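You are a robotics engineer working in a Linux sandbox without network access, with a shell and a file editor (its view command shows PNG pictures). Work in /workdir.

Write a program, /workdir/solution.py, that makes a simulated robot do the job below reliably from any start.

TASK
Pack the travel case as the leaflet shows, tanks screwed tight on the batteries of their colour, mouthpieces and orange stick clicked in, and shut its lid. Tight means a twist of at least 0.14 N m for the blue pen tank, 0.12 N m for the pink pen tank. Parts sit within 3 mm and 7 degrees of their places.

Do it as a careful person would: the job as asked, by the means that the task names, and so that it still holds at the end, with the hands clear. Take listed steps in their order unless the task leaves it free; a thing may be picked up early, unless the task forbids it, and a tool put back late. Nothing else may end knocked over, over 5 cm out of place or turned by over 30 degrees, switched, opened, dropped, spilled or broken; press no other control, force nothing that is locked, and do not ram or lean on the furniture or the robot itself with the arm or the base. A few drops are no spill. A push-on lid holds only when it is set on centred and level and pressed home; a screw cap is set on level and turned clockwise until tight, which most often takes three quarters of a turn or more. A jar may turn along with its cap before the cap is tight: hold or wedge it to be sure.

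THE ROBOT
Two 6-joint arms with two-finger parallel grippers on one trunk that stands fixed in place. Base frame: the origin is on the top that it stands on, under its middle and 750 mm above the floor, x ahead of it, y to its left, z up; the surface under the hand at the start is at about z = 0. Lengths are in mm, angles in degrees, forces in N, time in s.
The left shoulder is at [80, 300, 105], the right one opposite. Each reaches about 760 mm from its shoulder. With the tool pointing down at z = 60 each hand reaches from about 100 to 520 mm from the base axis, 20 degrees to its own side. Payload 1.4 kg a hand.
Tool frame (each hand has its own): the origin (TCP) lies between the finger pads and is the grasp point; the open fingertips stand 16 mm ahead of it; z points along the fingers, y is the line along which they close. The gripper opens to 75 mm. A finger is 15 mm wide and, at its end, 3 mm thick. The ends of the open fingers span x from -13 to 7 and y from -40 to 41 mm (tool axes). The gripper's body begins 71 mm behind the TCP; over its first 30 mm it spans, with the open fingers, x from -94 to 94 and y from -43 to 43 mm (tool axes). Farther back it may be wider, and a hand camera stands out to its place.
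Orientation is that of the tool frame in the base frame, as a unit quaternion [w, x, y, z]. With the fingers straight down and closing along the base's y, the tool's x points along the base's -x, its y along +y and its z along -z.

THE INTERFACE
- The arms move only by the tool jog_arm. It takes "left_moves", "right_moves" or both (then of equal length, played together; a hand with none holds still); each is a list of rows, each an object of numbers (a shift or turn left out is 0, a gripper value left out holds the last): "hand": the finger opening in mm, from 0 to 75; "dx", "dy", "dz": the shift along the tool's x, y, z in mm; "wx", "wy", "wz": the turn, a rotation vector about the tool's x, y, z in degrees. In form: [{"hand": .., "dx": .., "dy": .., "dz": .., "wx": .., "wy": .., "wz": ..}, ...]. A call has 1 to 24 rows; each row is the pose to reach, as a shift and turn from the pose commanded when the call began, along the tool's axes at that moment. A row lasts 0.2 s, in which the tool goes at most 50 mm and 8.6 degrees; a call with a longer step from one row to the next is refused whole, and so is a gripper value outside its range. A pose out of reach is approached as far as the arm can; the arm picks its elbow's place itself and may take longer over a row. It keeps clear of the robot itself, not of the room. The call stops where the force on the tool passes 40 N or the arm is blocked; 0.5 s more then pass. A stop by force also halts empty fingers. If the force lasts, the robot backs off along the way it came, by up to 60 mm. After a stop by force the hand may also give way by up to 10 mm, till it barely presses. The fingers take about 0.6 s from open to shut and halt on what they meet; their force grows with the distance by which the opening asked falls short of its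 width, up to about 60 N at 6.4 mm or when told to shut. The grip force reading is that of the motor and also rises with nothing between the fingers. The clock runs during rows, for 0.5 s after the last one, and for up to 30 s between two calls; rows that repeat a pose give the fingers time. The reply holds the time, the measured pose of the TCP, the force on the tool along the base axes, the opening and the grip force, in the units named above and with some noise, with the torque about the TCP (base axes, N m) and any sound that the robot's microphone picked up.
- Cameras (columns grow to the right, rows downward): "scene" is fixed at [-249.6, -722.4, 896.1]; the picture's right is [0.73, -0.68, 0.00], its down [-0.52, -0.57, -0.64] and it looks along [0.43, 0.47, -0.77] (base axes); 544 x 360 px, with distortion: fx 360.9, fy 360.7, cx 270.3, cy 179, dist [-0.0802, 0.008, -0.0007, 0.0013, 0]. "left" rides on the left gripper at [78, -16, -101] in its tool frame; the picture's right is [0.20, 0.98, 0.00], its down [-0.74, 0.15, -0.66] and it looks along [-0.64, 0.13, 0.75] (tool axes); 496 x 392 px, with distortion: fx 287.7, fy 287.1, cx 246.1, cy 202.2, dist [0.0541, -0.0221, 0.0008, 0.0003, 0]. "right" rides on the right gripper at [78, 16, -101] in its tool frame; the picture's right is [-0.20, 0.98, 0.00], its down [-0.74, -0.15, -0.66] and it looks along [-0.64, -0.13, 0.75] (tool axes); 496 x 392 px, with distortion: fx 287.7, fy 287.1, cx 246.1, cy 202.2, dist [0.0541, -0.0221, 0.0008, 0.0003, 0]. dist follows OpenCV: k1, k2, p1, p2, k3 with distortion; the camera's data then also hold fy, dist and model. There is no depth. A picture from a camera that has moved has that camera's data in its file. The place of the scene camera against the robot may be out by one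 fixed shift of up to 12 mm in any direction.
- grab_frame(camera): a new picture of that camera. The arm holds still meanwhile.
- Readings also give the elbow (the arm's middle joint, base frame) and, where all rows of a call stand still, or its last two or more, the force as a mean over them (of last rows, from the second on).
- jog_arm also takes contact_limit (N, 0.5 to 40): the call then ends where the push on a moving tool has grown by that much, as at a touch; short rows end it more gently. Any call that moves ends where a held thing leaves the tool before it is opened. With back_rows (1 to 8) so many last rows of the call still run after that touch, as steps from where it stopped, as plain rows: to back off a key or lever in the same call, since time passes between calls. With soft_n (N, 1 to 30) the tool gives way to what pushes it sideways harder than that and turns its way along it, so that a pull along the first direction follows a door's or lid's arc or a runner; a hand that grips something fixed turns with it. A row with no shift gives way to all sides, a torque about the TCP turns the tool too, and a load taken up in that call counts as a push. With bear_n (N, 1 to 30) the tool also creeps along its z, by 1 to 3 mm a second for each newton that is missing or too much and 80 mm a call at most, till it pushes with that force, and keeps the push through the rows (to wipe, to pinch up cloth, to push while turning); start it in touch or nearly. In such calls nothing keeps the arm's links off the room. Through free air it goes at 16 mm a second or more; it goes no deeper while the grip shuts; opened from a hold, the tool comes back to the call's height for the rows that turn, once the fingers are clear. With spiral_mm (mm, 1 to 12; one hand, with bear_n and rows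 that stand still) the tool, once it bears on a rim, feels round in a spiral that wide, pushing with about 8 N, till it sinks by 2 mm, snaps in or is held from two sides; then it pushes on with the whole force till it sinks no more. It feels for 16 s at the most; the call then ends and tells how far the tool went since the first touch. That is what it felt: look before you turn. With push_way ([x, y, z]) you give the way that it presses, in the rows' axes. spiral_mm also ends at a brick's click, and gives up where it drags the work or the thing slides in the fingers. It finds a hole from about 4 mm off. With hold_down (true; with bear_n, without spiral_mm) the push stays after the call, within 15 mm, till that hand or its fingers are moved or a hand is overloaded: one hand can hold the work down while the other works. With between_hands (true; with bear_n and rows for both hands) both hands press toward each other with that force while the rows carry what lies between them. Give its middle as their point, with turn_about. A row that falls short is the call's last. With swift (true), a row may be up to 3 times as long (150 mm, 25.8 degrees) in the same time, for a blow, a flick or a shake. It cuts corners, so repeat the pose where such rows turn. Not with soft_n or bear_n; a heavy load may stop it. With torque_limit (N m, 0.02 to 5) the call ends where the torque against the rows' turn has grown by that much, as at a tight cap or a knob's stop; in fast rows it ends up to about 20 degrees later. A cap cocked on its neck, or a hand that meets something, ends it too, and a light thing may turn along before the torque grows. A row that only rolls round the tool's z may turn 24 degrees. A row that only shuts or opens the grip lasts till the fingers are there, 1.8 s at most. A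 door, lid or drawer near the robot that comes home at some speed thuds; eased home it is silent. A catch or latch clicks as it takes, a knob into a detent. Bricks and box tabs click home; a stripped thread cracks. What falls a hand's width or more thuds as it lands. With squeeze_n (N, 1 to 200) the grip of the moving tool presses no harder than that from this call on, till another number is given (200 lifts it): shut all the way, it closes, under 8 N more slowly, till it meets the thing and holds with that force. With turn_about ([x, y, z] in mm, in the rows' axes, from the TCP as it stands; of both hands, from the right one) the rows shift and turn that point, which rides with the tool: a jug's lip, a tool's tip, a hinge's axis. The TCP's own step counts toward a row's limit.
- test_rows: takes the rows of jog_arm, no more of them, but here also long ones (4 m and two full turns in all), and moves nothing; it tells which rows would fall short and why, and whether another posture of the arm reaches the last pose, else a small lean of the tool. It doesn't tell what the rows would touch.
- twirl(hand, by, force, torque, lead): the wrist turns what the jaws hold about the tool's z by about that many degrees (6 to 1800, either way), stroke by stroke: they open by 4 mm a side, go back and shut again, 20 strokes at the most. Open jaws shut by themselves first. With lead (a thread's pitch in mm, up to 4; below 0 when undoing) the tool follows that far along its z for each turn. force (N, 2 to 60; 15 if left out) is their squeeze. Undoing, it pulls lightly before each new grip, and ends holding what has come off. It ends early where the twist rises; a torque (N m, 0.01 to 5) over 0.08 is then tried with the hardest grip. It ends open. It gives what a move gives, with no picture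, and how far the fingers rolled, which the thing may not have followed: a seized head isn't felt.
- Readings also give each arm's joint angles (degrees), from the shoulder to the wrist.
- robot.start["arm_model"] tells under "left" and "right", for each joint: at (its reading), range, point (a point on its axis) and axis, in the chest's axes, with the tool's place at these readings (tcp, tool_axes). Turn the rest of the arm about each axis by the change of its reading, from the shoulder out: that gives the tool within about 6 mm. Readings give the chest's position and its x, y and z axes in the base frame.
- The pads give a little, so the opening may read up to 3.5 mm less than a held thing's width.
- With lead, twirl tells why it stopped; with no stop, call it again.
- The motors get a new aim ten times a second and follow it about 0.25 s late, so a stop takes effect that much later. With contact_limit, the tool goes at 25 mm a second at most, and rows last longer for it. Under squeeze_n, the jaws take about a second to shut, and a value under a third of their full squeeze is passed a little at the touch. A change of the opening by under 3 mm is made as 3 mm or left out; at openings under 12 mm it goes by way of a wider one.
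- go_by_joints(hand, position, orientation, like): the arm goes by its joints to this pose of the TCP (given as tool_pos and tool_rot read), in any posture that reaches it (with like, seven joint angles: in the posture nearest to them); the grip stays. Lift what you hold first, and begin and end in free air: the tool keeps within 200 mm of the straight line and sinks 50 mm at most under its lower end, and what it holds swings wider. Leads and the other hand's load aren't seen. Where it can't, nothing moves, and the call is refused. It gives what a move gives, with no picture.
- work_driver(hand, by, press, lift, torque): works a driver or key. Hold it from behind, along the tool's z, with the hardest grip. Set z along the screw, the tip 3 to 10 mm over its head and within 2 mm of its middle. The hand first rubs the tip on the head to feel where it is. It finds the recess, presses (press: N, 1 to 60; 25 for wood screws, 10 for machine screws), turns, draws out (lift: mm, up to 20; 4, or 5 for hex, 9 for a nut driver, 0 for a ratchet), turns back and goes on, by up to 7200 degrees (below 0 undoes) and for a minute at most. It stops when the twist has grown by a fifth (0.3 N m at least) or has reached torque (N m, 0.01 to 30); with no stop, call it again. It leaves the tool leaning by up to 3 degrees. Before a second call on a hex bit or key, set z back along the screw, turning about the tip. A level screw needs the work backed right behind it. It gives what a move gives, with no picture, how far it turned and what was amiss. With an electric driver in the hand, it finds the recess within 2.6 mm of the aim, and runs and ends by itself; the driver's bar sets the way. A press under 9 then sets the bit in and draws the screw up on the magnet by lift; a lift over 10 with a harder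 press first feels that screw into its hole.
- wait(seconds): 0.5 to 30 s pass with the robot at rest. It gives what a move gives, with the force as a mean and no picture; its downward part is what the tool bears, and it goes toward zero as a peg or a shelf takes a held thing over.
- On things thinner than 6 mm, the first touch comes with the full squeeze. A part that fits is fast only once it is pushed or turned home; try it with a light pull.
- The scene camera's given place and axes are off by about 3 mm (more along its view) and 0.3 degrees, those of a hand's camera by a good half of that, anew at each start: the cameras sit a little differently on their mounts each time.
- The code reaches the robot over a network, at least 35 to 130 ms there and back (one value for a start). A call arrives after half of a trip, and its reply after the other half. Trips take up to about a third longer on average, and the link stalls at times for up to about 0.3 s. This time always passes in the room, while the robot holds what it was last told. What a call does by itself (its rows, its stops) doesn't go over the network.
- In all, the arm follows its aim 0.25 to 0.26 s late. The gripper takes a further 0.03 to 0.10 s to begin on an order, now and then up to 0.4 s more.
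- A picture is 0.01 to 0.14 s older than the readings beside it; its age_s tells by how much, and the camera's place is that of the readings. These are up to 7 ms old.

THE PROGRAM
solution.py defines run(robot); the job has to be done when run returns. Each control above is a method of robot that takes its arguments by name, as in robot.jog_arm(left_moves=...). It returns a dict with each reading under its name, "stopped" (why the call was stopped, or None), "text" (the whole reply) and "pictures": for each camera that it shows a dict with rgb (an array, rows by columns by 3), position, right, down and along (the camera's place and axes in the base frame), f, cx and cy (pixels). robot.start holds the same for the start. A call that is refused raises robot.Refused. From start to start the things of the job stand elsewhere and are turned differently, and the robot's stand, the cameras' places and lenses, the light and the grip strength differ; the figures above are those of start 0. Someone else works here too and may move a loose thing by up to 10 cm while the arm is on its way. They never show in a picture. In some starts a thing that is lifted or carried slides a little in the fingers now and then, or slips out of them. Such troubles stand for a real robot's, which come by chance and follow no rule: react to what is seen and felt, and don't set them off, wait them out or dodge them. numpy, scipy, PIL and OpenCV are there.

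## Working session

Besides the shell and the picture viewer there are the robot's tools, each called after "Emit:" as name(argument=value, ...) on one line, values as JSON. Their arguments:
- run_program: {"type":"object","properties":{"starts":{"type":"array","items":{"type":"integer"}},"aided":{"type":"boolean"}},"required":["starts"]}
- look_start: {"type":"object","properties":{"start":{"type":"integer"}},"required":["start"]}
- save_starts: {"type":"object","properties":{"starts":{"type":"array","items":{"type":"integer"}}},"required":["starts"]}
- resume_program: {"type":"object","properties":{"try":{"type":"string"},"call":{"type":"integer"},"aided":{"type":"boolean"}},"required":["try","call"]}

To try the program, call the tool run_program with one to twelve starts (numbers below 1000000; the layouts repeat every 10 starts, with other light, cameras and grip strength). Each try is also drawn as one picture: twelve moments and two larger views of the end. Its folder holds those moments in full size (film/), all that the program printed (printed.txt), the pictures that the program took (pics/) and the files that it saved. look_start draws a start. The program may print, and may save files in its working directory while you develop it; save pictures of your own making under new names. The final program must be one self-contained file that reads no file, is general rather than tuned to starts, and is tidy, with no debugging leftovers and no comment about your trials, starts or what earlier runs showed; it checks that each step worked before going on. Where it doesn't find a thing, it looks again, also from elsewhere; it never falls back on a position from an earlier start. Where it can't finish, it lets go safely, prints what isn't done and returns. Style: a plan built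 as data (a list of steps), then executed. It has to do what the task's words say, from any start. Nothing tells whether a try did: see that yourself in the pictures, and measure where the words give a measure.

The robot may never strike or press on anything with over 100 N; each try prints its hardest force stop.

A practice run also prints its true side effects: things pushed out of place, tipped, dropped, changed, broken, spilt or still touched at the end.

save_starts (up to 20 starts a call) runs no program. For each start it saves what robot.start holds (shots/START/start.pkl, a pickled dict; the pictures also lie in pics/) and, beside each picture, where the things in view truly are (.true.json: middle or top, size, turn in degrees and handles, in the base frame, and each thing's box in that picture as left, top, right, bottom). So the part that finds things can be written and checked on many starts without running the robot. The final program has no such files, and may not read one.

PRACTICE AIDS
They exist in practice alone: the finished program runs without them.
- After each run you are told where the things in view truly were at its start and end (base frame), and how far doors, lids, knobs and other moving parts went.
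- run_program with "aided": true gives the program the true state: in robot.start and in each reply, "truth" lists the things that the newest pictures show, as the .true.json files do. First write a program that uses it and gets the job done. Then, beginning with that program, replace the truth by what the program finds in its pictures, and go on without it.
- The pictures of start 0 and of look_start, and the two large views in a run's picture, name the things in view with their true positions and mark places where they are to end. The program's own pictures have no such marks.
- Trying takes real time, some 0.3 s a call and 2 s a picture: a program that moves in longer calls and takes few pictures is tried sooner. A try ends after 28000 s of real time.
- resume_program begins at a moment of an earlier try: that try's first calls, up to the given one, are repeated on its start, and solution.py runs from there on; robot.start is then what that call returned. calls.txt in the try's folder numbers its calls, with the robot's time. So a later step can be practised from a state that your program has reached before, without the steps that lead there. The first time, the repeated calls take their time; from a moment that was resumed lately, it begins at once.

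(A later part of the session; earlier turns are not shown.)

```bash
cd /workdir && cat src/k_job.py src/l_run.py exp/e13.py && cat src/i_find.py
```

```text
# ---------------------------------------------------------------- the steps of the job

TANK_ON_BATTERY, STICK_ON_PLUG = 70.0, 36.9
TIGHT = 0.14
FORK_OPENING = 58

BY_TANK = Grip(from_above(21), 13.8, 40, 24)
BY_MOUTHPIECE = leaning_grips(10.5, 8.4, 50, 18, (15, 0, -12))
BY_STICK = leaning_grips(22, 9.6, 50, 22, (0, -12, 12), ((0,), (180,)))
BY_COIL = leaning_grips(15, 10.7, 30, 22, (0, -12, 12, -22, 22))
BY_CAP = leaning_grips(32, 14.4, 30, 22, (0, -12, 12, -22, 22))
PEN_BY_TANK = Grip(from_above(TANK_ON_BATTERY + 21), 13.8, 40, 28)
PEN_BY_BATTERY = Grip(from_the_side(45, 17), 13.5, 200, 0)
PLUG_BY_STICK = Grip(from_above(STICK_ON_PLUG + 22, (0, 180)), 9.6, 50, 28)


def lying(x, y, z):
    return shift(x, y, z) @ spin(Y, 90)


PEN_BEDS = {colour: Bed(lying(-99.75, y, 19.7), 48, 5.5, 13.5, 0, None) for colour, y in PEN_SLOTS.items()}
CAR_PLUG_BED = Bed(lying(0.3, 18, 22), 24, 2.5, 19.8, 3.5, None)
WALL_PLUG_BED = Bed(lying(-100, 18, 23) @ spin(Z, 90), 31, -1.7, 30, 2.5, (-84.3, 3, 12))


class Packer(Hands):
    """The fitter is the arm at the holder of the pen parts; the packer is the other one.

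    Each step goes by where its part is just now, so that it can be begun again after trouble.
    """

    def __init__(self, robot):
        super().__init__(robot)
        self.case, self.stand, self.lid = (self.things[name] for name in ("case", "pen parts holder", "lid"))
        self.fitter = self.packer = None
        self.lid_touched = False

    def look_round(self):
        self.survey(self.world.bodies)
        self.fitter = self.nearest(self.world.pose(self.stand)[:3, 3])
        self.packer = self.arms[OTHER[self.fitter.hand]]

    def start_tank(self, colour):
        """Set a tank on its battery, turn it till the thread has caught, and see that the battery comes up with it."""
        world, arm, tank, battery = self.world, self.fitter, self.things[f"{colour} tank"], self.things[f"{colour} battery"]
        if tank.parent is battery:
            return
        self.fetch(arm, tank, [BY_TANK], Hole(battery, shift(z=74), 2.7, turn=180))
        seat = world.pose(battery) @ shift(z=68)
        yaw = yaw_of(inv(seat) @ world.pose(tank))
        arm.follow([seat @ spin(Z, yaw - a) @ inv(tank.local) for a in np.linspace(7.5, 180, 24)], free=False)
        arm.ease()
        caught = shift(z=TANK_ON_BATTERY + 1.3)
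        tank.home = battery, caught
        arm.slide(raised(arm.pose, 28), 5)
        view, hold, socket = self.see(arm, self.stand), tank.local, battery.seat
        left = world.fit_part(view, battery, battery.local, socket, (0.4, 0.4, 0.1, 2, 2, 0.5))
        battery.put(arm.hand, hold @ inv(caught))
        came = world.fit_held(view, battery)
        trace("caught", came.share, came.count, left.share, left.count)
        if came.share < left.share and world.fit_slid(view, battery).share < left.share + 0.1:
            battery.put(self.stand, socket)
            raise Trouble("the thread didn't catch")
        tank.put(battery, caught)
        self.see_load(view, battery)

    def tighten_tank(self, colour):
        """Turn the tank stroke by stroke while the other hand holds the battery, till it slips there at a good twist."""
        world, arm, tank, battery = self.world, self.fitter, self.things[f"{colour} tank"], self.things[f"{colour} battery"]
        self.take(arm, battery, PEN_BY_TANK)
        self.meet(arm, self.packer, battery, PEN_BY_BATTERY, (0,), (-100, -50, 0, 50, 100))
        yaw, angle, surplus = yaw_of(inv(world.pose(battery)) @ arm.pose) + 180, 0, 0.0

        def rolled(angle):
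            return world.pose(battery) @ shift(z=TANK_ON_BATTERY) @ from_above(21, [yaw])[0] @ spin(Z, angle) @ shift(3)

        def grip_anew(start, end, force):
            arm.grip(28)
            self.see_load(arm.look(), battery)
            arm.follow([rolled(a) for a in np.linspace(start, end, 2 + abs(end - start) // 8)])
            arm.settle(rolled(end), across=1.2, along=1.5, tries=2)
            self.close_on(arm, tank, BY_TANK.width, force)

        def roll_on(end):
            """Gives the twist, as the mean of what the two wrists feel."""
            arm.follow([rolled(end - a) for a in (33, 26, 19, 12, 6, 0, 0, 0)], free=False)
            return (world.torque[arm.hand] - world.torque[self.packer.hand]) @ world.pose(battery)[:3, 2] / 2

        for segment in range(50):
            if segment % 5 == 0:
                grip_anew(angle, -100, 48)
            angle = 40 * (segment % 5) - 60
            twisted = roll_on(angle)
            trace("twist", twisted)
            surplus += max(twisted - TIGHT, 0)
            if surplus > 0.14:
                break
        else:
            raise Trouble(f"the {colour} tank doesn't come tight")
        tank.put(battery, shift(z=TANK_ON_BATTERY))
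        grip_anew(angle, 0, BY_TANK.force)
        self.attach(battery, arm)
        self.withdraw(self.packer)
        self.see_load(arm.look(), battery)

    def stand_pen(self, colour):
        self.set_upright(self.fitter, self.things[f"{colour} battery"], [PEN_BY_TANK], self.stand, BATTERY_SOCKETS[colour], 16)

    def pack_upright(self, name, grips, place, depth):
        self.set_upright(self.packer, self.things[name], grips, self.case, place, depth)

    def set_upright(self, arm, part, grips, body, place, depth):
        self.fetch(arm, part, grips, Hole(body, shift(*place, body.shape.top), depth))
        self.let_go(arm, part, body, shift(*place, body.shape.top - depth), rise=28)
        self.check_place(arm, part)

    def click_mouthpiece(self, colour):
        arm, part, tank = self.fitter, self.things[f"{colour} mouthpiece"], self.things[f"{colour} tank"]
        self.fetch(arm, part, BY_MOUTHPIECE, Hole(tank, shift(z=45), 6, click=18))
        self.let_go(arm, part, tank, shift(z=39), rise=14)

    def click_stick(self):
        """The stick is keyed: it goes in facing as it and the plug stand in their holder."""
        arm, stick, plug = self.fitter, self.things["stick"], self.things["wall plug"]
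        self.fetch(arm, stick, BY_STICK, Hole(plug, shift(z=46), 9, (0,), click=28))
        self.let_go(arm, stick, plug, shift(z=STICK_ON_PLUG))

    def pack_lying(self, name, bed, standing=None):
        """Lay a part on its bed. One that stands is taken by the fitter, with that grip, and handed over."""
        world, arm, part = self.world, self.packer, self.things[name]
        if standing and part.parent in (self.stand, world.patch, self.fitter.hand):
            self.take(self.fitter, part, standing)
            self.hand_over(self.fitter, arm, part, Grip(for_laying(bed, self.lean_for(arm, bed)), bed.width, 200, 0))
        elif isinstance(part.parent, Thing):
            holds = [G for way in (-1, 1) for lean in (0, 16) for G in for_laying(bed, lean, way)
                     if (part.local @ G)[2, 2] < 0 and abs((part.local @ G)[2, 1]) < 0.09]
            self.take(arm, part, Grip(holds, bed.width, 30, 25), lambda hold: [world.pose(self.case) @ raised(bed.seat, 3) @ hold])
        if part.parent != arm.hand:
            raise Trouble(f"the {name} has fallen")
        self.lay(arm, part, bed)
        self.check_place(arm, part)

    def see_lid(self):
        """Look at the lid from three sides; gives the angle at which it covers the most dark and the least light."""
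        world, arm, lid, angles = self.world, self.packer, self.lid, np.arange(0, LID_OPEN + 1, 2)
        lid.local, views, cover = Lid.hinged(90), [], 0
        for roll in (None, 70, -70):
            views.append(self.overlook(arm, world.pose(self.case) @ shift(0, 30, 50), (110, 100), 300, 35, roll))
            case, dark = inv(world.camera(views[-1])) @ world.pose(self.case), views[-1].pic.dark()
            weight = np.where(dark, 1, -3) * (1 - world.hand_mask(views[-1]))
            cover += vec(*(np.sum(weight * views[-1].pic.silhouette([apply(case @ Lid.hinged(a), Lid.points)])) for a in angles))
            trace("lid seen", angles[cover.argmax()], cover.max())
        angle = angles[cover.argmax()]
        lid.local = Lid.hinged(angle)
        fit = max((world.fit_part(view, lid, lid.local, lid.local, (1, 1, 1, 1.5, 0.5, 0.5), reaches=(5, 3, 2)) for view in views),
                  key=lambda fit: fit.share * fit.count)
        trace("lid fit", fit.share, fit.count, fit.miss)
        self.park(arm)
        return angle - fit.miss[3] if trusted(fit) else angle

    def fork(self, angle, side, slope, skew, flip, back=0):
        """The pose of a hand that has the lid's side wall loosely between its fingers, the rim close to one of them."""
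        hinged = Lid.hinged(angle)
        along = apply(spin(Z, skew) @ spin(Y, -side * slope), -side * X)
        across = flip * unit(hinged[:3, 2] - along * (along @ hinged[:3, 2]))
        rim = frame(apply(hinged, (side * 112.5, -148, 0)), np.array([np.cross(across, along), across, along]).T)
        overlap = 12 + FORK_OPENING * max(along @ hinged[:3, 2], 0)
        return self.world.pose(self.case) @ rim @ shift(2, flip * (FORK_OPENING / 2 - 2), overlap - FINGERTIP - back)

    def way_to_fork(self, start):
        """How much room there is to take the lid at an angle, and with which arm and in which way."""
        ranked, angles, case = [], np.linspace(start, 18, 5), self.world.pose(self.case)
        ways = [way for way in itertools.product((-1, 1), (30, 34, 38), (-40, -20, -10, 0, 10, 20, 40), (-1, 1))
                if all(abs(self.fork(a, *way)[:3, 2] @ (case @ Lid.hinged(a))[:3, 2]) < 0.63 for a in angles)]
        for arm in self.arms.values():
            standing, moving, leaving = (self.world.clearance(arm.hand, FORK_OPENING, without, partner=False)
                                         for without in ([], [self.lid], [thing for thing, _ in self.world.family(self.case)]))
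            for way in ways:
                poses = [self.fork(start, *way, 50)] + [self.fork(a, *way) for a in angles] + [self.fork(6, *way, back) for back in (0, 25)]
                joints = [arm.joints(T) for T in poses]
                room = min(map(joint_room, joints))
                if room > 4:
                    gap = min(standing(joints[0])[0], moving(np.array(joints[:-2])).min(), leaving(joints[-1])[0] + 10)
                    ranked.append((min(room, 12) + min(gap, 20) - way[1] / 5 - abs(way[2]) / 5, gap, arm, way))
        return max(ranked, key=lambda entry: entry[0], default=(0, 0, None, None))[1:]

    def tip_lid(self, start):
        """Push the lid just past upright, where its hinge holds it, with the shut fingertips; tells whether there was room."""
        def behind(arm, angle, station, pitch, roll):
            p = apply(self.world.pose(self.case) @ Lid.hinged(angle), (station, -143, LID_DEPTH + 24))
            return pointing(p, arm.heading(p), pitch, roll) @ shift(z=-FINGERTIP)

        found = []
        for arm in self.arms.values():
            ways = [[behind(arm, a, *way) for a in np.linspace(start, 73, 12)]
                    for way in itertools.product(range(-90, 91, 30), (15, 30), (-90, -60, 60, 90))]
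            found.append((*arm.best([(0, [raised(way[0], 40)] + way) for way in ways], 0, least=4, checked=2), arm))
        poses, _, arm = max(found, key=lambda entry: entry[1])
        trace("tip", arm.hand, _)
        if poses is None:
            return False
        self.park(self.arms[OTHER[arm.hand]])
        arm.grip(0)
        arm.travel(poses[0])
        self.lid_touched = True
        arm.slide(poses[1], 6)
        arm.follow(poses[2:], free=False)
        self.lid.local = Lid.hinged(80)
        arm.slide(poses[-4] @ shift(z=-40), 6)
        self.park(arm)
        return True

    def lower_lid(self, start):
        """Bring the lid down in the fork of a hand till it lies on one finger, and draw that out."""
        gap, arm, way = self.way_to_fork(start)
        trace("lid", gap, arm and arm.hand, way)
        if gap < 5:
            raise Trouble("no room to take the lid")
        self.park(self.arms[OTHER[arm.hand]])
        arm.travel(self.fork(start, *way, 50), FORK_OPENING)
        self.lid_touched = True
        arm.slide(self.fork(start, *way), 6)
        arm.follow([self.fork(a, *way) for a in np.r_[np.arange(start, 20, -2.5), np.arange(20, 5.9, -1)]], free=False)
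        self.lid.local = Lid.hinged(0)
        out = frame(14 * way[0] * self.world.pose(self.case)[:3, 0]) @ arm.pose
        for _ in range(2):
            arm.slide(out, 1, free=False)
        arm.slide(raised(arm.pose @ shift(z=-18), 22))
        self.park(arm)

    def shut_lid(self):
        angle = self.see_lid() if self.lid_touched else LID_OPEN
        if angle > 100 and self.way_to_fork(angle - 4)[0] < 10 and self.tip_lid(angle):
            angle = self.see_lid()
        if angle > 20:
            self.lower_lid(angle - 4)
            angle = self.see_lid()
        if angle > 2.5:
            raise Trouble(f"the lid stands {angle:.0f} degrees open")

    def carry_out(self, step):
        """Do a step; after trouble, get clear, look again and begin it anew. Tells whether it got done."""
        for attempt in range(4):
            try:
                if attempt:
                    self.get_clear()
                    missing = self.look_again() if self.fitter else []
                    if missing and not self.lid_touched:
                        self.survey(missing)
                    for part in [thing for thing in self.things.values() if thing.parent == LOST]:
                        self.look_for(part)
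                step.action(self, *step.arguments)
                return True
            except (Trouble, self.robot.Refused) as trouble:
                trace("again", trouble)
                print(f"Trouble while trying to {step.words}: {trouble}.")
        return False

    def give_up(self):
        try:
            self.get_clear()
            for arm in self.arms.values():
                if arm.load:
                    self.put_down(arm)
        except (Trouble, self.robot.Refused) as trouble:
            print(f"Trouble while letting go: {trouble}.")


# ---------------------------------------------------------------- the plan

Step = namedtuple("Step", "words action arguments")


def plan():
    steps = [Step("find the case and the holders", Packer.look_round, ())]
    for colour in BATTERY_SOCKETS:
        steps += [Step(f"start the {colour} tank on its battery", Packer.start_tank, (colour,)),
                  Step(f"screw the {colour} tank tight", Packer.tighten_tank, (colour,)),
                  Step(f"stand the {colour} pen back", Packer.stand_pen, (colour,))]
    steps += [Step(f"click the {colour} pen's mouthpiece in", Packer.click_mouthpiece, (colour,)) for colour in BATTERY_SOCKETS]
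    steps += [Step(f"pack the {colour} pen", Packer.pack_lying, (f"{colour} battery", bed, PEN_BY_TANK))
              for colour, bed in PEN_BEDS.items()]
    steps += [Step("pack the car plug", Packer.pack_lying, ("car plug", CAR_PLUG_BED)),
              Step("click the stick into the wall plug", Packer.click_stick, ()),
              Step("pack the wall plug", Packer.pack_lying, ("wall plug", WALL_PLUG_BED, PLUG_BY_STICK))]
    steps += [Step(f"pack coil {k}", Packer.pack_upright, (f"coil {k}", BY_COIL, hole, 11)) for k, hole in enumerate(COIL_HOLES, 1)]
    steps += [Step(f"pack the {colour} refill", Packer.pack_upright, (f"{colour} refill", BY_CAP, (RING_X, y), 16))
              for colour, y in RINGS.items()]
    return steps + [Step("shut the lid", Packer.shut_lid, ())]


def run(robot):
    packer, steps = Packer(robot), plan()
    for k, step in enumerate(steps):
        if not packer.carry_out(step):
            packer.give_up()
            print("Not done: " + "; ".join(left.words for left in steps[k:]) + ".")
            return
    print("The case is packed and shut.")

RESUME=None
def experiment(robot):
    init,carry=Packer.__init__,Packer.carry_out; n=[-1]
    def __init__(c,robot):
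        init(c,robot); robot.world=c.world
        if RESUME: load_state(c,RESUME[0])
    def carry_out(c,step):
        n[0]+=1
        if RESUME and n[0]<RESUME[1]: return True
        trace('=====',n[0],step.words); save_state(c,n[0]); return carry(c,step)
    Packer.__init__,Packer.carry_out=__init__,carry_out
    try: plain_run(robot)
    finally: Packer.__init__,Packer.carry_out=init,carry


# ---------------------------------------------------------------- finding the case and the holders

class Cell:
    """The robot and what it knows of its table."""

    def __init__(self, robot):
        self.robot, self.world = robot, World(robot.start)
        self.things = self.world.things
        self.arms = {hand: Arm(robot, self.world, hand) for hand in SIDE}

    def nearest(self, p):
        return min(self.arms.values(), key=lambda arm: arm.distance(p))

    def lift_blind(self, arm):
        """Rise and draw in from where the hand stands, over whatever may be on the table."""
        here = arm.pose[:3, 3]
        heading = arm.heading(here)
        inward = min(0.0, 300 - arm.distance(here)) * vec(math.cos(math.radians(heading)), math.sin(math.radians(heading)), 0)
        for share, z, pitch in ((0, 175, 10), (0.5, 240, 25), (1, 320, 45)):
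            T = pointing((here + share * inward) * vec(1, 1, 0) + max(z, here[2]) * Z, heading, pitch)
            if joint_room(arm.joints(T)) > 0:
                arm.slide(T, 30)

    def swing(self, arm, heading):
        """Turn a raised arm so far toward its own side."""
        goal = np.r_[-heading, arm.q[1:]]
        way = np.linspace(inverse(arm.hand, arm.aim), goal, 2 + int(abs(goal[0] - arm.q[0]) / 5))
        arm.play(list(forward(arm.hand, way[1:])))

    def scene_guesses(self, shots, bodies):
        """Likely places of each body, from scene pictures patched together where the arms hide them."""
        rgb = np.array([data["rgb"] for data, _ in shots], np.float32)
        free = np.array([cv2.distanceTransform((mask == 0).astype(np.uint8), cv2.DIST_L2, 3) for _, mask in shots])
        levels = np.median(rgb[:, free.min(0) > 0], 1)
        rgb *= (levels[0] / levels)[:, None, None]
        pic = Picture(dict(shots[0][0], rgb=np.take_along_axis(rgb, np.minimum(free, 40).argmax(0)[None, ..., None], 0)[0]))
        hidden = (free.max(0) == 0).astype(np.float32)
        return {body: search(pic, pic.pose, hidden, self.world.spots(body), (230, 0), (300, 800)) for body in bodies}

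    def scene_shot(self):
        data = self.robot.grab_frame(camera="scene")["pictures"]["scene"]
        pic = Picture(data)
        return data, self.world.robot_mask(pic, pic.pose)

    def overlook(self, arm, T, half, distance, margin, roll=None, lowest=0):
        """Take a picture of a level patch (pose T, half sizes) from about that distance, keeping a margin to everything."""
        rng, belief = np.random.default_rng(0), self.world.belief
        q = rng.uniform((-50, -55, 60, 20, 50, -105), (50, 60, 160, 84, 130, 105), (30000, 6))
        q[:, 0] -= SIDE[arm.hand] * arm.heading(T[:3, 3])
        q = q[(np.abs(q[:, 1:4].sum(1) - 155) < 40) & (q[:, 0] > -130) & (q[:, 0] < 150)]
        q = q[belief.tool(arm.hand, q)[:, 2, 3] > lowest]
        cameras = belief.tool(arm.hand, q) @ belief.mount(arm.hand)
        patch = apply(T, [(a * half[0], b * half[1], 20) for a in (-1, -0.35, 0.35, 1) for b in (-1, -0.35, 0.35, 1)])
        sights = patch - cameras[:, None, :3, 3]
        far = np.linalg.norm(sights, axis=2)
        u, v, w = np.moveaxis(sights @ cameras[:, :3, :3], 2, 0)
        shown = (np.abs(u) < 0.75 * w) & (v > -0.62 * w) & (v < (-0.15 + 0.35 * (np.abs(u) < 0.25 * w)) * w)
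        merit = shown.mean(1) - 0.8 * np.abs(np.log(far.mean(1) / distance)) - 0.8 * (sights[..., 2] / far).mean(1)
        if roll is not None:
            merit -= np.abs(q[:, 5] - roll) / 120 + np.abs(q[:, 1:4].sum(1) - 180) / 80 + np.abs(q[:, 4] - 90) / 150
        q = q[np.argsort(-merit)[:400]]
        opening = arm.opening if arm.load else 75
        q = q[self.world.clearance(arm.hand, opening)(q) > margin]
        if not len(q):
            raise Trouble(f"the {arm.hand} camera can't get over {np.round(T[:3, 3])}")
        arm.travel_joints(q[0], opening if opening == 75 else None, margin)
        return arm.look()

    def sight(self, view, body, span=130):
        """Pin a body down in a picture: where it is believed to be, or else anywhere near; tells whether it worked."""
        world, belief = self.world, self.world.belief
        fit = world.fit_body(view, body)
        if not (fit.share > 0.42 and fit.count > 15 and fit.surprise < 6):
            before = belief.x.copy(), belief.P.copy()
            guesses = search(view.pic, world.camera(view), world.hand_mask(view), world.spots(body), belief.of(body), (span, span))
            fits = {}
            for _, *place in guesses:
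                belief.put(body, place, 20, 6)
                fits[tuple(place)] = world.fit_body(view, body)
            place, fit = max(fits.items(), key=lambda entry: entry[1].share * entry[1].count)
            belief.put(body, place, 20, 6)
            trace("wide", body.name, fit.share, fit.count, fit.surprise)
            if not (fit.share > 0.42 and fit.count > 60 and fit.surprise < 6):
                belief.x, belief.P = before
                return False
        fit.take()
        trace("sight", body.name, fit.share, fit.count, fit.surprise, belief.of(body))
        return True

    def see(self, arm, body):
        """Look at a body that should be in view, and not far from where it was."""
        view, before = arm.look(), self.world.pose(body)
        if not self.sight(view, body) or np.linalg.norm(twist_of(inv(before) @ self.world.pose(body))) > 12:
            raise Trouble(f"the {body.name} isn't where it was")
        return view

    def inspect(self, arm, body, distance=300, margin=50, roll=None, lowest=0):
        """Look at a body from above; tells whether it was found."""
        view = self.overlook(arm, self.world.pose(body), (90, 65), distance, margin, roll, lowest)
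        if arm.load is None:
            self.world.fit_fingers(view)
        return self.sight(view, body)

    def survey(self, bodies):
        """Find bodies with the scene camera, then go round them with each hand that can reach them."""
        world, shots = self.world, [self.scene_shot()]
        for arm in self.arms.values():
            self.lift_blind(arm)
            self.swing(arm, 45)
        for heading in (80, 45, -5):
            self.swing(self.nearest(shots[0][0]["position"]), heading)
            shots.append(self.scene_shot())
        guesses = self.scene_guesses(shots, bodies)
        for body in bodies:
            trace("guess", body.name, guesses[body][0], guesses[body][1][0])
            world.belief.put(body, guesses[body][0][1:], 12, 3)
        for body in bodies:
            for place in [guess[1:] for guess in guesses[body]] + [(220, y, 0) for y in range(-500, 501, 200)]:
                world.belief.put(body, place, 12, 3)
                first = self.nearest(place)
                if self.inspect(first, body, lowest=200):
                    break
                self.park(first)
            else:
                raise Trouble(f"the {body.name} wasn't found")
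            for arm in (first, self.arms[OTHER[first.hand]]):
                if arm is first or (arm.distance(world.pose(body)[:3, 3]) < 480 and self.inspect(arm, body)):
                    self.inspect(arm, body, 220, 35, 60)
                    self.inspect(arm, body, 220, 25, -60)
                self.park(arm)

    def look_again(self):
        """Look whether each body that still matters is where it was; gives those that weren't seen."""
        missing = []
        for body in filter(self.world.spots, self.world.bodies):
            arm = self.nearest(self.world.pose(body)[:3, 3])
            if not (self.inspect(arm, body, lowest=200) and self.inspect(arm, body, 220, 35, 60)):
                missing.append(body)
            self.park(arm)
        return missing

    def park(self, arm):
        heading, (z, pitch) = 15 * SIDE[arm.hand], (360, 58) if arm.load else (290, 40)
        T = pointing(vec(60, 300 * SIDE[arm.hand], z) + apply(spin(Z, heading), 210 * X), heading, pitch)
        if np.linalg.norm((T - arm.pose)[:3, 3]) > 20:
            arm.travel(T)
```

```bash
cd /workdir && cat src/h_arm.py && cat final.py mk.sh src/x_bot.py
```

```text
# ---------------------------------------------------------------- moving an arm

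class Trouble(Exception):
    """A step didn't go as it should."""


DEAD_BAND = vec(0.21, 0.32, 0.29, 0.33, 0.29, 0.25)


def lead(step):
    """By how much the joints have to be told more than a step, to overcome their friction."""
    more = 0 * step
    for _ in range(8):
        more = DEAD_BAND * np.tanh((step + more) / 0.5)
    return more


class Arm:
    """One arm. Poses given to it are true poses of its tool in the base frame.

    The robot takes rows from its commanded pose, which it doesn't tell; aim is the estimate of that pose.
    """

    def __init__(self, robot, world, hand):
        self.robot, self.world, self.hand = robot, world, hand
        self.forget_aim()

    @property
    def pose(self):
        return self.world.pose(self.hand)

    @property
    def q(self):
        return self.world.q[self.hand]

    @property
    def opening(self):
        return self.world.opening[self.hand]

    @property
    def load(self):
        return next((thing for thing in self.world.things.values() if thing.parent == self.hand), None)

    def joints(self, T):
        return self.world.belief.joints(self.hand, T)

    def reachable(self, T):
        """Joint readings for a pose; where the wrist can't bend that far, the tool leans outward a little."""
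        axis = apply(spin(Z, self.heading(T[:3, 3])), -Y)
        for lean in np.arange(0, 6, 0.5):
            q = self.joints(frame(T[:3, 3], turn(lean * axis) @ T[:3, :3]))
            if joint_room(q) > 0.4:
                return q
        raise Trouble(f"the {self.hand} hand can't reach {np.round(T[:3, 3])}")

    def forget_aim(self):
        self.aim, self.aim_doubt = self.world.read[self.hand], 6.0

    def learn_aim(self, expected, travelled):
        """After a free move, put part of what the arm missed its mark by down to the estimate of the aim."""
        doubt = self.aim_doubt + 0.05 + (travelled / 200) ** 2 * (1 + self.aim_doubt)
        gain = doubt / (doubt + 1)
        self.aim = self.aim @ twist(gain * twist_of(inv(forward(self.hand, expected)) @ self.world.read[self.hand]))
        self.aim_doubt = gain

    def play(self, aims, opening=None, **options):
        """Send commanded poses as rows; tells whether the robot took them all."""
        for k in range(0, len(aims), 24):
            rows = [dict(zip(("dx", "dy", "dz", "wx", "wy", "wz"), twist_of(inv(self.aim) @ T).round(4).tolist()))
                    for T in aims[k:k + 24]]
            if opening is not None:
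                rows = [dict(row, hand=float(opening)) for row in rows]
            reply = self.robot.jog_arm(**{f"{self.hand}_moves": rows}, **options)
            self.world.note(reply)
            self.aim = aims[k:k + 24][-1]
            if reply["stopped"] or any("reach" in key for key in reply):
                self.forget_aim()
                if reply["stopped"] and (self.load or "held thing" not in reply["stopped"]):
                    raise Trouble(f"the {self.hand} arm {reply['stopped']}")
                return False
        return True

    def follow(self, poses, free=True):
        """Go through poses, one a row; free says that nothing is expected to hold the arm back."""
        start, path = self.pose[:3, 3], np.array([self.reachable(T) for T in poses])
        aims = list(forward(self.hand, path + lead(path - np.vstack([[self.q] * 4, path])[:len(path)])))
        gap = twist_of(inv(self.aim) @ aims[0])
        more = int(max(np.linalg.norm(gap[:3]) / 45, np.linalg.norm(gap[3:]) / 8))
        if self.play([blend(self.aim, aims[0], (k + 1) / (more + 1)) for k in range(more)] + aims) and free:
            self.learn_aim(path[-1], np.linalg.norm(self.pose[:3, 3] - start))

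    def slide(self, T, step=12.0, free=True):
        """Go straight to T."""
        here = self.pose
        way = twist_of(inv(here) @ T)
        count = max(1, math.ceil(np.linalg.norm(way[:3]) / step), math.ceil(np.linalg.norm(way[3:]) / 5))
        self.follow([blend(here, T, (k + 1) / count) for k in range(count)], free)

    def travel(self, T, opening=None):
        """Go to T by a way that is clear of everything."""
        self.travel_joints(self.reachable(T), opening)

    def travel_joints(self, goal, opening=None, margin=18.0):
        clearance = self.world.clearance(self.hand, max(self.opening, opening or 0))
        path = route(self.q, goal, clearance, margin) if clearance(goal)[0] > -6 else None
        if path is None:
            trace("no way", self.q, goal, clearance(np.linspace(self.q, goal, 12)))
            raise Trouble(f"no free way for the {self.hand} hand")
        aims, start = [], self.pose[:3, 3]
        corners = [inverse(self.hand, self.aim)] + path[1:-1] + [goal + lead(goal - path[-2])]
        for a, b in zip(corners, corners[1:]):
            way = forward(self.hand, np.linspace(a, b, 41))
            steps = np.array([twist_of(inv(A) @ B) for A, B in zip(way, way[1:])])
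            rows = 40 * max(np.linalg.norm(steps[:, :3], axis=1).max() / 38, np.linalg.norm(steps[:, 3:], axis=1).max() / 7.5)
            share = np.r_[0.4, np.ones(math.ceil(rows)), 0.5, 0.2].cumsum()
            aims += list(forward(self.hand, a + np.outer(share / share[-1], b - a)))
        if self.play(aims, opening):
            self.learn_aim(goal, np.linalg.norm(self.pose[:3, 3] - start))
        if np.linalg.norm((self.world.read[self.hand] - aims[-1])[:3, 3]) > 15:
            self.forget_aim()
            raise Trouble(f"the {self.hand} hand was held up on its way")

    def settle(self, T, tip=(0, 0, 0), across=0.5, along=1.0, tries=7):
        """Go on till a point of the tool is where it is at T, within so much across the tool and along it."""
        for _ in range(tries):
            miss = apply(T, tip) - apply(self.pose, tip)
            lean = np.linalg.norm(twist_of(inv(self.pose) @ T)[3:])
            if np.linalg.norm(miss @ T[:3, :2]) < across and abs(miss @ T[:3, 2]) < along and lean < 1.0:
                break
            self.slide(T if lean > 0.6 else frame(miss) @ self.pose, 6)

    def bear(self, T, more):
        """Bear down harder by so many mm of command, and steer the tool back over T and to its attitude."""
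        miss = (T - self.pose)[:3, 3] * vec(0.7, 0.7, 0) - more * Z
        lean = turn(0.7 * turn_of(T[:3, :3] @ self.pose[:3, :3].T))
        self.play([frame(self.aim[:3, 3] + miss, lean @ self.aim[:3, :3])])

    def ease(self):
        """Stop pushing on whatever the tool bears on."""
        for _ in range(2):
            self.slide(self.pose, free=False)

    def grip(self, opening, force=200.0):
        """Set the fingers; gives the opening that they come to."""
        self.play([self.aim], opening, squeeze_n=force)
        for _ in range(4):
            before = self.opening
            self.play([self.aim])
            if abs(self.opening - before) < 0.3:
                break
        return self.opening

    def look(self):
        pic = Picture(self.robot.grab_frame(camera=self.hand)["pictures"][self.hand])
        return View(self.hand, pic, self.q, self.opening)

    def best(self, ways, opening, without=(), loaded=True, least=1.5, partner=False, checked=None):
        """Of (cost, poses) pairs, the poses that are all in reach and clear with the most room for the least cost, and their merit.

        A way with next to no room is taken only where there is no other.
        """
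        clearance, ranked = self.world.clearance(self.hand, opening, without, loaded, partner), []
        for cost, poses in ways:
            joints = [self.joints(T) for T in poses]
            room = min(joint_room(q) for q in joints)
            if room > -1:
                gaps = clearance(np.array(joints[:checked]))
                if gaps.min() > least - 1.5:
                    cost += 40 * (room < 2) + 40 * (gaps.min() < least)
                    ranked.append((np.minimum(gaps, 20).mean() + min(gaps.min(), 8) + 0.5 * min(room, 15) - cost, poses))
        return max(ranked, key=lambda entry: entry[0], default=(-math.inf, None))[::-1]

    def roll(self, T):
        """About how far the wrist is rolled with the tool pointing down at T."""
        return wrap(yaw_of(T) - self.heading(T[:3, 3]) - 180)

    def heading(self, p):
        return math.degrees(math.atan2(p[1] - 300 * SIDE[self.hand], p[0] - 60))

    def distance(self, p):
        return math.hypot(p[0] - 60, p[1] - 300 * SIDE[self.hand])
"""Build the final solution.py from src (no trace lines) and lint it."""
import ast,glob,re,sys,collections
text=''.join(open(p).read() for p in sorted(glob.glob('src/[a-w]_*.py')))
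tree=ast.parse(text); lines=text.split('\n'); drop=set()
for n in ast.walk(tree):
    if isinstance(n,ast.Expr) and isinstance(n.value,ast.Call) and getattr(n.value.func,'id','')=='trace': drop|=set(range(n.lineno-1,n.end_lineno))
text='\n'.join(l for i,l in enumerate(lines) if i not in drop); tree=ast.parse(text); assert 'trace' not in text
loads=collections.Counter(n.id for n in ast.walk(tree) if isinstance(n,ast.Name) and isinstance(n.ctx,ast.Load))
attrs=collections.Counter(n.attr for n in ast.walk(tree) if isinstance(n,ast.Attribute) and isinstance(n.ctx,ast.Load))
for n in ast.walk(tree):
    if isinstance(n,(ast.FunctionDef,ast.ClassDef)) and not n.name.startswith('__') and n.name!='run' and not loads[n.name] and not attrs[n.name]: print('unused def',n.name)
    if isinstance(n,ast.Attribute) and isinstance(n.ctx,ast.Store) and not attrs[n.attr]: print('unused attr',n.attr)
    if isinstance(n,ast.FunctionDef):
        L={m.id for m in ast.walk(n) if isinstance(m,ast.Name) and isinstance(m.ctx,ast.Load)}
        S={m.id for m in ast.walk(n) if isinstance(m,ast.Name) and isinstance(m.ctx,ast.Store)}|{a.arg for a in n.args.args}
        if S-L-{'_','self'}: print('unused in',n.name,S-L-{'_','self'})
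for n in tree.body:
    names=[m.id for m in ast.walk(n) if isinstance(m,ast.Name) and isinstance(m.ctx,ast.Store)] if isinstance(n,ast.Assign) else [(a.asname or a.name) for a in n.names] if isinstance(n,(ast.Import,ast.ImportFrom)) else []
    for a in names:
        if not loads[a]: print('unused global',a)
import builtins
defined={n.name for n in ast.walk(tree) if isinstance(n,(ast.FunctionDef,ast.ClassDef))}|{n.id for n in ast.walk(tree) if isinstance(n,ast.Name) and isinstance(n.ctx,ast.Store)}|{a.arg for n in ast.walk(tree) if isinstance(n,ast.arguments) for a in n.args+n.kwonlyargs+[x for x in (n.vararg,n.kwarg) if x]}|{(a.asname or a.name) for n in ast.walk(tree) if isinstance(n,(ast.Import,ast.ImportFrom)) for a in n.names}|{n.name for n in ast.walk(tree) if isinstance(n,ast.ExceptHandler)}|set(dir(builtins))
print('undefined',set(loads)-defined,'lines',text.count('\n'),'longest',max(map(len,text.split('\n'))))
open(sys.argv[1] if len(sys.argv)>1 else 'solution.py','w').write(text)
#!/bin/bash
# mk.sh [exp file]: build xl.py (for analysis) and solution.py (experiment)
cat src/[a-w]_*.py src/x_bot.py > xl.py
[ -n "$1" ] && cat xl.py $1 > solution.py
true

import pickle, time
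np.set_printoptions(precision=2,suppress=True,linewidth=170)
def rdpose(r,h):
    q=r[h+'_tool_rot']; return frame(r[h+'_tool_pos'],Rotation.from_quat([q[1],q[2],q[3],q[0]]).as_matrix())
def rdq(r,h): return np.delete(np.array(r[h+'_joint angles']),2)
TRACE=[]; REC=[None]
def _fmt(a):
    if isinstance(a,(float,np.floating)): return '%.2f'%a
    if isinstance(a,(tuple,list,np.ndarray)): return '['+' '.join(_fmt(b) for b in a)+']'
    return str(a)
def trace(*a):
    TRACE.append('%d '%(len(REC[0].log) if REC[0] else 0)+' '.join(_fmt(b) for b in a))
def snapshot(w):
    return dict(x=w.belief.x.copy(),P=w.belief.P.astype(np.float32),q=dict(w.q),opening=dict(w.opening),
                things={n:(getattr(t.parent,'name',t.parent),None if t.local is None else t.local.copy(),t.seat,t.untouched) for n,t in w.things.items()})
class Rec:
    def __init__(s,robot): s.r=robot; s.start=robot.start; s.log=[]; s.world=None; s.Refused=getattr(robot,'Refused',ValueError); REC[0]=s
    def __getattr__(s,name):
        def f(**k):
            r=getattr(s.r,name)(**k)
            s.log.append([name,k,r,snapshot(s.world) if name=='grab_frame' and s.world else None])
            odd=[(a,v) for a,v in r.items() if not a.startswith(('left_','right_','left j','right j','chest','clock','text','pictures','truth','taken','head pan','stop'+'s so','stopped in')) and v]
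            if odd: trace('   !',name,odd)
            return r
        return f
    def save(s):
        pickle.dump(MOVES,open('moves.pkl','wb'))
        pickle.dump((s.start,s.log),open('log.pkl','wb')); open('trace.txt','w').write('\n'.join(TRACE)+'\n')
plain_run=run
def run(robot):
    rec=Rec(robot)
    try: experiment(rec)
    except Exception:
        import traceback; trace(traceback.format_exc()); print(' | '.join(l.strip() for l in TRACE[-1].split('\n') if l.strip().startswith('File')).replace('File "solution.py", ','')[-200:],TRACE[-1].strip().split('\n')[-1])
    finally: rec.save()

def save_state(c,tag):
    w=c.world; S=snapshot(w); S['P']=w.belief.P.copy(); S['aims']={h:(a.aim,a.aim_doubt) for h,a in c.arms.items()}
    pickle.dump(S,open(f'state_{tag}.pkl','wb'))
def load_state(c,path):
    S=pickle.load(open(path,'rb')); w=c.world; w.belief.x,w.belief.P=S['x'],S['P'].astype(float)
    for n,(p,l,seat,u) in S['things'].items(): t=w.things[n]; t.parent,t.local,t.seat,t.untouched=w.things.get(p,p),l,seat,u
    for h,a in c.arms.items():
        if 'aims' in S: a.aim,a.aim_doubt=S['aims'][h]
    c.survey,survey=(lambda b:None),c.survey; c.look_round(); c.survey=survey

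MOVES=[]
def _follow(self,poses,free=True,_f=Arm.follow,**o):
    q0=self.q; goal=self.reachable(poses[-1]); doubt=self.aim_doubt; r=_f(self,poses,free,**o)
    MOVES.append((len(REC[0].log),self.hand,len(poses),free,q0,goal,self.q,doubt)); return r
Arm.follow=_follow
```

```bash
cd /workdir && ls runs | tail -5 && cat tr.sh && for s in 85 86; do f=$(ls -d runs/*040*/*$s* 2>/dev/null | head -1); echo $f; grep -n -B6 -A3 "held up" $f/trace.txt | cut -c1-200 | head -50; done
```

```text
039_start92
040_start85
040_start86
040_start88
040_start97
#!/bin/bash
# tr.sh run [start] : filtered trace
cat runs/$(printf %03d $1)_start${2:-*}/trace.txt | grep -v "head pan\|sight\|guess\|fingers\|^ \|^Trace" | cut -c1-200

grep: /trace.txt: No such file or directory
grep: /trace.txt: No such file or directory
```

```bash
cd /workdir && cat src/g_world.py
```

```text
# ---------------------------------------------------------------- the world as the program knows it

LINK_BALLS = [(1, [(0, 0, 0)], 47), (1, [(0, 0, 44)], 43), (1, [(0, 0, z) for z in range(88, 221, 44)], 36), (1, [(0, 0, 264)], 42),
              (2, [(0, 0, 0), (-40, 0, 30)] + [(-60, 0, z) for z in range(65, 246, 45)], 38),
              (3, [(-15, 0, 35)], 36), (4, [(0, 0, 0), (-30, 0, 0), (-55, 0, 0), (0, 0, 40), (0, 0, 70)], 33),
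              (6, [(x, y, -80) for x in (-70, -44, -18) for y in (-28, 0, 28)], 19)]
UPPER_LINK = Solid(np.vstack([apply(spin(X, 90), drum(-33, 33, 30, 30).corners), drum(200, UPPER_ARM, 30, 30).corners]))
TRUNK = [drum(0, 65, 60, 60), drum(65, 115, 42, 42), drum(0, 700, 24, 28).at(shift(z=105) @ spin(Y, -19.3))]


def hand_balls(hand, opening):
    """Balls (x, y, z, radius) that fill the fingers and the camera, in the tool's frame."""
    balls = [(85, -17 * SIDE[hand], -111, 20)] + [(x, -0.2 * x * SIDE[hand], -112, 12) for x in (5, 30, 55)]
    for z, back, radius in ((14.3, -5.8, 2), (9, -10, 2.3), (2, -16, 3), (-7, -23, 3.8), (-19, -33, 6), (-36, -45, 9.5), (-56, -66, 14)):
        for x in np.linspace(6 - radius, back, 2 + int(-back // 18)):
            balls += [(x, s * (opening / 2 + radius), z, radius) for s in (-1, 1)]
    return np.array(balls, float)


def filling(shape):
    """Balls that fill a part."""
    if isinstance(shape, Round):
        return np.array([(0, 0, z, max(r0, r1)) for z0, z1, r0, r1, _ in shape.sections
                         for z in np.linspace(z0, z1, 2 + int((z1 - z0) / 9))])
    return np.array([(x, 0, z, y) for hx, y, z0, z1, _, _ in shape.boxes for x in (y - hx, hx - y)
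                     for z in np.linspace(z0, z1, 4)])


def apart(a, ra, b, rb):
    """The least distance between two sets of balls, for each row of their centres."""
    return (np.linalg.norm(a[:, :, None] - b[:, None], axis=3) - ra[:, None] - rb).min((1, 2))


class View:
    """A hand camera's picture, and the arm's joints and opening at that time."""

    def __init__(self, hand, pic, q, opening):
        self.hand, self.pic, self.q, self.opening = hand, pic, q, opening


class World:
    def __init__(self, start):
        self.things = catalogue()
        *self.bodies, self.patch = [thing for thing in self.things.values() if thing.parent is None]
        self.belief = Belief(self.bodies + [self.patch])
        self.q, self.read, self.opening, self.force, self.torque, self.sounds = {}, {}, {}, {}, {}, []
        self.note(start)

    def note(self, reply):
        for hand in SIDE:
            w, x, y, z = reply[f"{hand}_tool_rot"]
            self.read[hand] = frame(reply[f"{hand}_tool_pos"], Rotation.from_quat([x, y, z, w]).as_matrix())
            q = inverse(hand, self.read[hand])
            if hand in self.q and np.abs(q - self.q[hand]).max() > 0.3:
                self.belief.stir(hand, q - self.q[hand])
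            self.q[hand], self.opening[hand] = q, reply[f"{hand}_gripper_width"]
            self.force[hand], self.torque[hand] = vec(*reply[f"{hand}_force"]), vec(*reply[f"{hand}_wrist_torque"])
        if reply.get("heard"):
            self.sounds.append(str(reply["heard"]))

    def pose(self, thing):
        if isinstance(thing, str):
            return self.belief.tool(thing, self.q[thing])
        return self.belief.body(thing) if thing.parent is None else self.pose(thing.parent) @ thing.local

    def family(self, thing):
        """A thing or a hand's load, with all that rides on it, as (thing, pose in the first one's frame)."""
        found = [] if isinstance(thing, str) else [(thing, np.eye(4))]
        for child in self.things.values():
            if child.parent == thing:
                found += [(rider, child.local @ T) for rider, T in self.family(child)]
        return found

    @property
    def grounds(self):
        """The bodies, and the patch while a part lies on it."""
        return self.bodies + [self.patch] * (len(self.family(self.patch)) > 1)

    def top_at(self, x, y):
        return max([0] + [body.shape.top for body in self.bodies
                          if (np.abs(apply(inv(self.pose(body)), (x, y, 0))[:2]) < body.shape.ground).all()])

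    def solids(self, parents, without=()):
        return [solid.at(self.pose(parent) @ T) for parent in parents for thing, T in self.family(parent)
                if thing not in without for solid in thing.shape.solids]

    def balls(self, hand, q, opening, loaded=True):
        """Centres, for each row of joint readings, and radii of balls that fill an arm and its load."""
        L = self.belief.links(hand, np.atleast_2d(q))
        ends = [hand_balls(hand, opening)]
        for thing, T in self.family(hand) if loaded else []:
            ends.append(filling(thing.shape))
            ends[-1][:, :3] = apply(T, ends[-1][:, :3])
        ends = np.vstack(ends)
        centres = [apply(L[k], pts) for k, pts, _ in LINK_BALLS] + [apply(L[6], ends[:, :3])]
        return np.concatenate(centres, 1), np.concatenate([[r] * len(pts) for _, pts, r in LINK_BALLS] + [ends[:, 3]])

    def robot_mask(self, pic, camera):
        """Where the arms stand in the scene camera's picture."""
        mask = np.zeros((pic.height, pic.width), np.float32)
        for hand in SIDE:
            centres, radii = self.balls(hand, self.q[hand], self.opening[hand])
            for p, r in zip(apply(inv(camera), centres[0]), radii):
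                if p[2] > 50:
                    cv2.circle(mask, np.rint(pic.pixels(p)).astype(int).tolist(), int((r + 6) * pic.f[0] / p[2]), 1, -1)
        return mask

    def spots(self, body):
        return [(apply(T, p), colour) for thing, T in self.family(body) for p, colour in thing.shape.spots]

    # ------------------------------------------------------------ seeing

    def camera(self, view, x=None):
        return self.belief.tool(view.hand, view.q, x) @ self.belief.mount(view.hand, x)

    def hand_solids(self, view):
        return [solid.at(inv(self.belief.mount(view.hand))) for solid in finger_solids(view.opening) + [RAIL]]

    def hand_mask(self, view, loaded=True):
        load = [solid.at(inv(self.camera(view))) for solid in self.solids([view.hand]) if loaded]
        mask = view.pic.silhouette([solid.corners for solid in self.hand_solids(view) + load])
        return cv2.dilate(mask, np.ones((13, 13), np.uint8))

    def outline(self, view, members):
        """A function that gives the edges of a group of things that the camera can see, for a pose of the group."""
        things = [thing for thing, _ in members]
        fingers, margin = self.hand_solids(view), 0.8 if view.opening < 11 else 2.0
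        mate = OTHER[view.hand]
        others = self.solids(self.grounds + list(SIDE), things) + [solid.at(self.pose(mate)) for solid in finger_solids(self.opening[mate])]
        others.append(UPPER_LINK.at(self.belief.links(view.hand, view.q)[1]))
        others = [solid.at(inv(self.camera(view))) for solid in others]
        own = [[solid.at(T) for solid in thing.shape.solids] for thing, T in members]

        def visible(pose):
            eye, found = inv(pose)[:3, 3], []
            for i, (thing, T) in enumerate(members):
                E = moved(T, thing.shape.outline(apply(inv(T), eye)))
                E = E[view.pic.frames(apply(pose, E[:, :3]))]
                found.append(unhidden(E, eye, sum(own[:i] + own[i + 1:], []), 0.8))
            E = unhidden(moved(pose, np.vstack(found)), np.zeros(3), others, 0.8)
            for solid in fingers:
                E = E[~solid.hides(1.6 * E[:, :3], np.zeros(3), margin)]
            return moved(inv(pose), E)
        return visible

    def fit_fingers(self, view):
        """Learn where the camera sits on the hand from the outline of the empty fingers."""
        def model(x):
            return inv(self.belief.mount(view.hand, x))
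        start, _, S = self.belief.expect(model, [view.hand])
        E = finger_edges(view.opening, MOUNT[view.hand][:3, 3])
        E = E[view.pic.frames(apply(start, E[:, :3]))]
        fit = fit_pose(view.pic, lambda _: E, start, np.linalg.inv(S), reaches=(12, 9, 6, 4, 3, 2, 2))
        if fit.share > 0.6:
            self.belief.learn(model, [view.hand], fit)
        return fit

    def fit_body(self, view, body):
        """Fit a body, with all that stands on it, from where it is believed to be and from around there."""
        def model(x):
            return inv(self.camera(view, x)) @ self.belief.body(body, x)
        prior, _, S = self.belief.expect(model, [view.hand, body])
        visible = self.outline(view, [(thing, T) for thing, T in self.family(body) if thing.untouched or body is self.patch])
        fits = [fit_pose(view.pic, visible, prior, np.linalg.inv(S), prior, (5, 4, 3, 2, 2))]
        around = min(3 * math.sqrt(S[0, 0] + S[1, 1]), 35)
        if around > 5 and len(visible(prior)) > 10:
            for start in sweep(view.pic, self.hand_mask(view), visible(prior), prior, around, min(around / 5, 5)):
                fits.append(fit_pose(view.pic, visible, start, np.linalg.inv(S), prior, (8, 8, 6, 5, 4, 3, 2, 2)))
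        fit = max(fits, key=lambda f: f.share * f.count)
        miss = twist_of(inv(prior) @ fit.pose)
        fit.surprise = math.sqrt(miss @ np.linalg.solve(S, miss))
        fit.take = lambda: self.belief.learn(model, [view.hand, body], fit)
        return fit

    def fit_offered(self, view, part):
        """Fit what the other hand holds, and so learn how the two hands stand to each other."""
        def model(x):
            return inv(self.camera(view, x)) @ self.belief.tool(part.parent, self.q[part.parent], x) @ part.local
        floor = np.diag(np.square([0.8, 0.8, 0.8, 0.7, 0.7, 0.7]))
        prior, _, S = self.belief.expect(model, list(SIDE), floor)
        visible = self.outline(view, self.family(part))
        plane = frame(apply(prior, 40 * Z))
        starts = sweep(view.pic, self.hand_mask(view), moved(inv(plane) @ prior, visible(prior)), plane, 22, 2.5)
        fits = [fit_pose(view.pic, visible, start, np.linalg.inv(S), prior, (6, 6, 5, 4, 3, 2, 2))
                for start in [prior] + [start @ inv(plane) @ prior for start in starts]]
        fit = max(fits, key=lambda f: f.share * f.count)
        fit.miss = twist_of(inv(prior) @ fit.pose)
        fit.take = lambda: self.belief.learn(model, list(SIDE), fit, floor)
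        return fit

    def fit_part(self, view, part, local, pivot, play, tries=((0,) * 6,), reaches=(6, 4, 3, 3, 2.5)):
        """Fit a part that sits at local on its parent, with some play (mm, degrees) in the frame pivot, from each try at it."""
        seat = inv(self.camera(view)) @ self.pose(part.parent) @ pivot
        visible = self.outline(view, [(thing, inv(pivot) @ local @ T) for thing, T in self.family(part)])
        fits = [fit_pose(view.pic, visible, seat @ twist(v), loose(*play), seat, reaches) for v in tries]
        for fit in fits:
            fit.miss = twist_of(inv(seat) @ fit.pose)
            fit.local = pivot @ twist(fit.miss) @ inv(pivot) @ local
        return max(fits, key=lambda f: f.share * f.count - np.sum(np.square(f.miss / play)))

    def fit_held(self, view, part):
        """Fit a held part near where it was gripped and where it was last seen."""
        pads = shift(z=10)
        last = twist_of(inv(pads) @ part.local @ inv(part.seat) @ pads)
        tries = [last + (0, 0, 0, 0, a, 0) for a in (0, -2, 2)] + [(x, 0, 0, 0, 0, 0) for x in (0, -2, 2)]
        return self.fit_part(view, part, part.seat, pads, (0.6, 0.25, 0.6, 0.7, 2, 1), tries)

    def fit_slid(self, view, part):
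        """Fit a held part anywhere in the plane between the fingers."""
        pivot = shift(z=10) @ spin(X, 90)
        plane = inv(self.camera(view)) @ self.pose(part.parent) @ pivot
        E = self.outline(view, [(thing, inv(pivot) @ part.local @ T) for thing, T in self.family(part)])(plane)
        starts = sweep(view.pic, self.hand_mask(view, False), E, plane, 14, 15, 5) if len(E) > 10 else [plane]
        return self.fit_part(view, part, part.local, pivot, (5, 5, 0.3, 0.7, 1, 8), [twist_of(inv(plane) @ T) for T in starts])

    def fit_fallen(self, view, part, middle):
        """Fit a part that lies level somewhere round middle; the fit has the patch's place and the part's pose on it."""
        camera, family, fits = self.camera(view), self.family(part), []
        known = [solid.at(inv(camera)).corners for solid in self.solids(self.bodies, self.bodies)]
        hidden = np.maximum(self.hand_mask(view), view.pic.silhouette(known))
        centre = np.mean([p for p, _ in self.spots(part)], 0)
        for roll in (0, 90)[:1 + isinstance(part.shape, Block)]:
            rest = spin(Y, 90) @ spin(Z, roll) @ frame(-centre)
            rest = shift(z=-min(apply(rest, solid.corners)[:, 2].min() for solid in part.shape.solids)) @ rest
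            visible = self.outline(view, [(thing, rest @ T) for thing, T in family])
            spots = [(apply(rest, p) + 10 * Z, colour) for p, colour in self.spots(part)]
            for (_, x, y, _), yaw in itertools.product(search(view.pic, camera, hidden, spots, middle, (160, 160), 5), range(0, 360, 20)):
                plane = inv(camera) @ shift(x, y, self.top_at(x, y)) @ spin(Z, yaw)
                E = visible(plane)
                if len(E) > 15:
                    start = sweep(view.pic, hidden, E, plane, 15, 10, 1)[0]
                    fits.append(fit_pose(view.pic, visible, start, loose(10, 10, 1, 0.5, 0.5, 15), plane, (3, 2, 2)))
                    found = camera @ fits[-1].pose
                    fits[-1].place, fits[-1].local = (*found[:2, 3], yaw_of(found)), shift(z=self.top_at(x, y)) @ rest
        return max(fits, key=lambda fit: fit.share ** 3 * fit.count, default=Fit(None, None, 0, 0))

    # ------------------------------------------------------------ keeping clear

    def floor(self, pts):
        """Away from the things of the job the table's load is unknown, so the arms stay the higher the farther out."""
        away = np.full(pts.shape[:-1], np.inf)
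        for body in self.grounds:
            local = apply(inv(self.pose(body)), pts)[..., :2]
            away = np.minimum(away, np.linalg.norm(np.maximum(np.abs(local) - body.shape.ground, 0), axis=-1))
        return np.clip(1.8 * (away - 75), 0, 245)

    def clearance(self, hand, opening, without=(), loaded=True, partner=True):
        """A function that gives, for rows of joint readings, the arm's least distance to anything."""
        solids = self.solids(self.grounds, without) + TRUNK
        planes = np.vstack([solid.planes for solid in solids]).astype(np.float32)
        cuts = np.cumsum([0] + [len(solid.planes) for solid in solids[:-1]])
        other = OTHER[hand]
        mate, mate_radii = self.balls(other, self.q[other], self.opening[other])
        upper, outer = (sum(len(pts) for k, pts, _ in LINK_BALLS if k <= last) for last in (1, 3))
        foot = apply(shift(60, 300 * SIDE[hand]), [(0, y, z) for y, z in ((-65, -35), (65, -35), (0, 10), (0, 55))])

        def least(q):
            centres, radii = self.balls(hand, q, opening, loaded)
            free, r = centres[:, upper:].astype(np.float32), radii[upper:]
            gaps = np.maximum.reduceat(free @ planes[:, :3].T + planes[:, 3], cuts, axis=2).min(2)
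            gaps = (np.minimum(gaps, free[..., 2] - self.floor(free)) - r).min(1)
            trunk = np.concatenate([centres[:, :upper], np.broadcast_to(foot, (len(centres), 4, 3))], 1)
            gaps = np.minimum(gaps, apart(centres[:, outer:], radii[outer:], trunk, np.r_[radii[:upper], [48] * 4]))
            return np.minimum(gaps, apart(centres, radii, mate, mate_radii) - 4) if partner else gaps
        return least


def route(start, goal, clearance, margin):
    """Corner points of a free way between two sets of joint readings, or None."""
    ends = np.array([start, goal])
    allowed = clearance(ends) - 1.5

    def free(a, b):
        way = np.linspace(a, b, 2 + int(np.abs((b - a) * JOINT_REACH).sum() / 16))
        gone = np.linalg.norm((way[:, None] - ends) * JOINT_REACH, axis=2)
        need = np.minimum(margin, (allowed + 0.12 * gone).min(1))
        return all((clearance(way[k::4]) >= need[k::4]).all() for k in range(min(4, len(way))))

    def length(path):
        return np.linalg.norm(np.diff(path, axis=0) * JOINT_REACH, axis=1).sum()

    def branch(tree, k):
        return [] if k is None else branch(tree, tree[k][1]) + [tree[k][0]]

    if free(start, goal):
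        return [start, goal]
    rng, trees, paths = np.random.default_rng(0), [[(start, None)], [(goal, None)]], []
    for attempt in range(1200):
        spread = 6 + min(attempt / 6, 45)
        q = start + (goal - start) * rng.uniform() if attempt % 3 else ends[rng.integers(2)]
        q = np.clip(q + rng.normal(size=6) * spread * vec(0.6, 1, 1, 1, 0.5, 1), JOINT_LOW + 4, JOINT_HIGH - 4)
        if clearance(q)[0] < margin / 2:
            continue
        joined = []
        for tree in trees:
            k = int(np.argmin([length([node, q]) for node, _ in tree]))
            if free(tree[k][0], q):
                tree.append((q, k))
                joined.append(branch(tree, len(tree) - 1))
        if len(joined) == 2:
            paths.append(joined[0] + joined[1][-2::-1])
        if len(paths) >= 3:
            break
    for path in paths:
        k = 1
        while k < len(path) - 1:
            if free(path[k - 1], path[k + 1]):
                del path[k]
            else:
                k += 1
    return min(paths, key=length, default=None)
```

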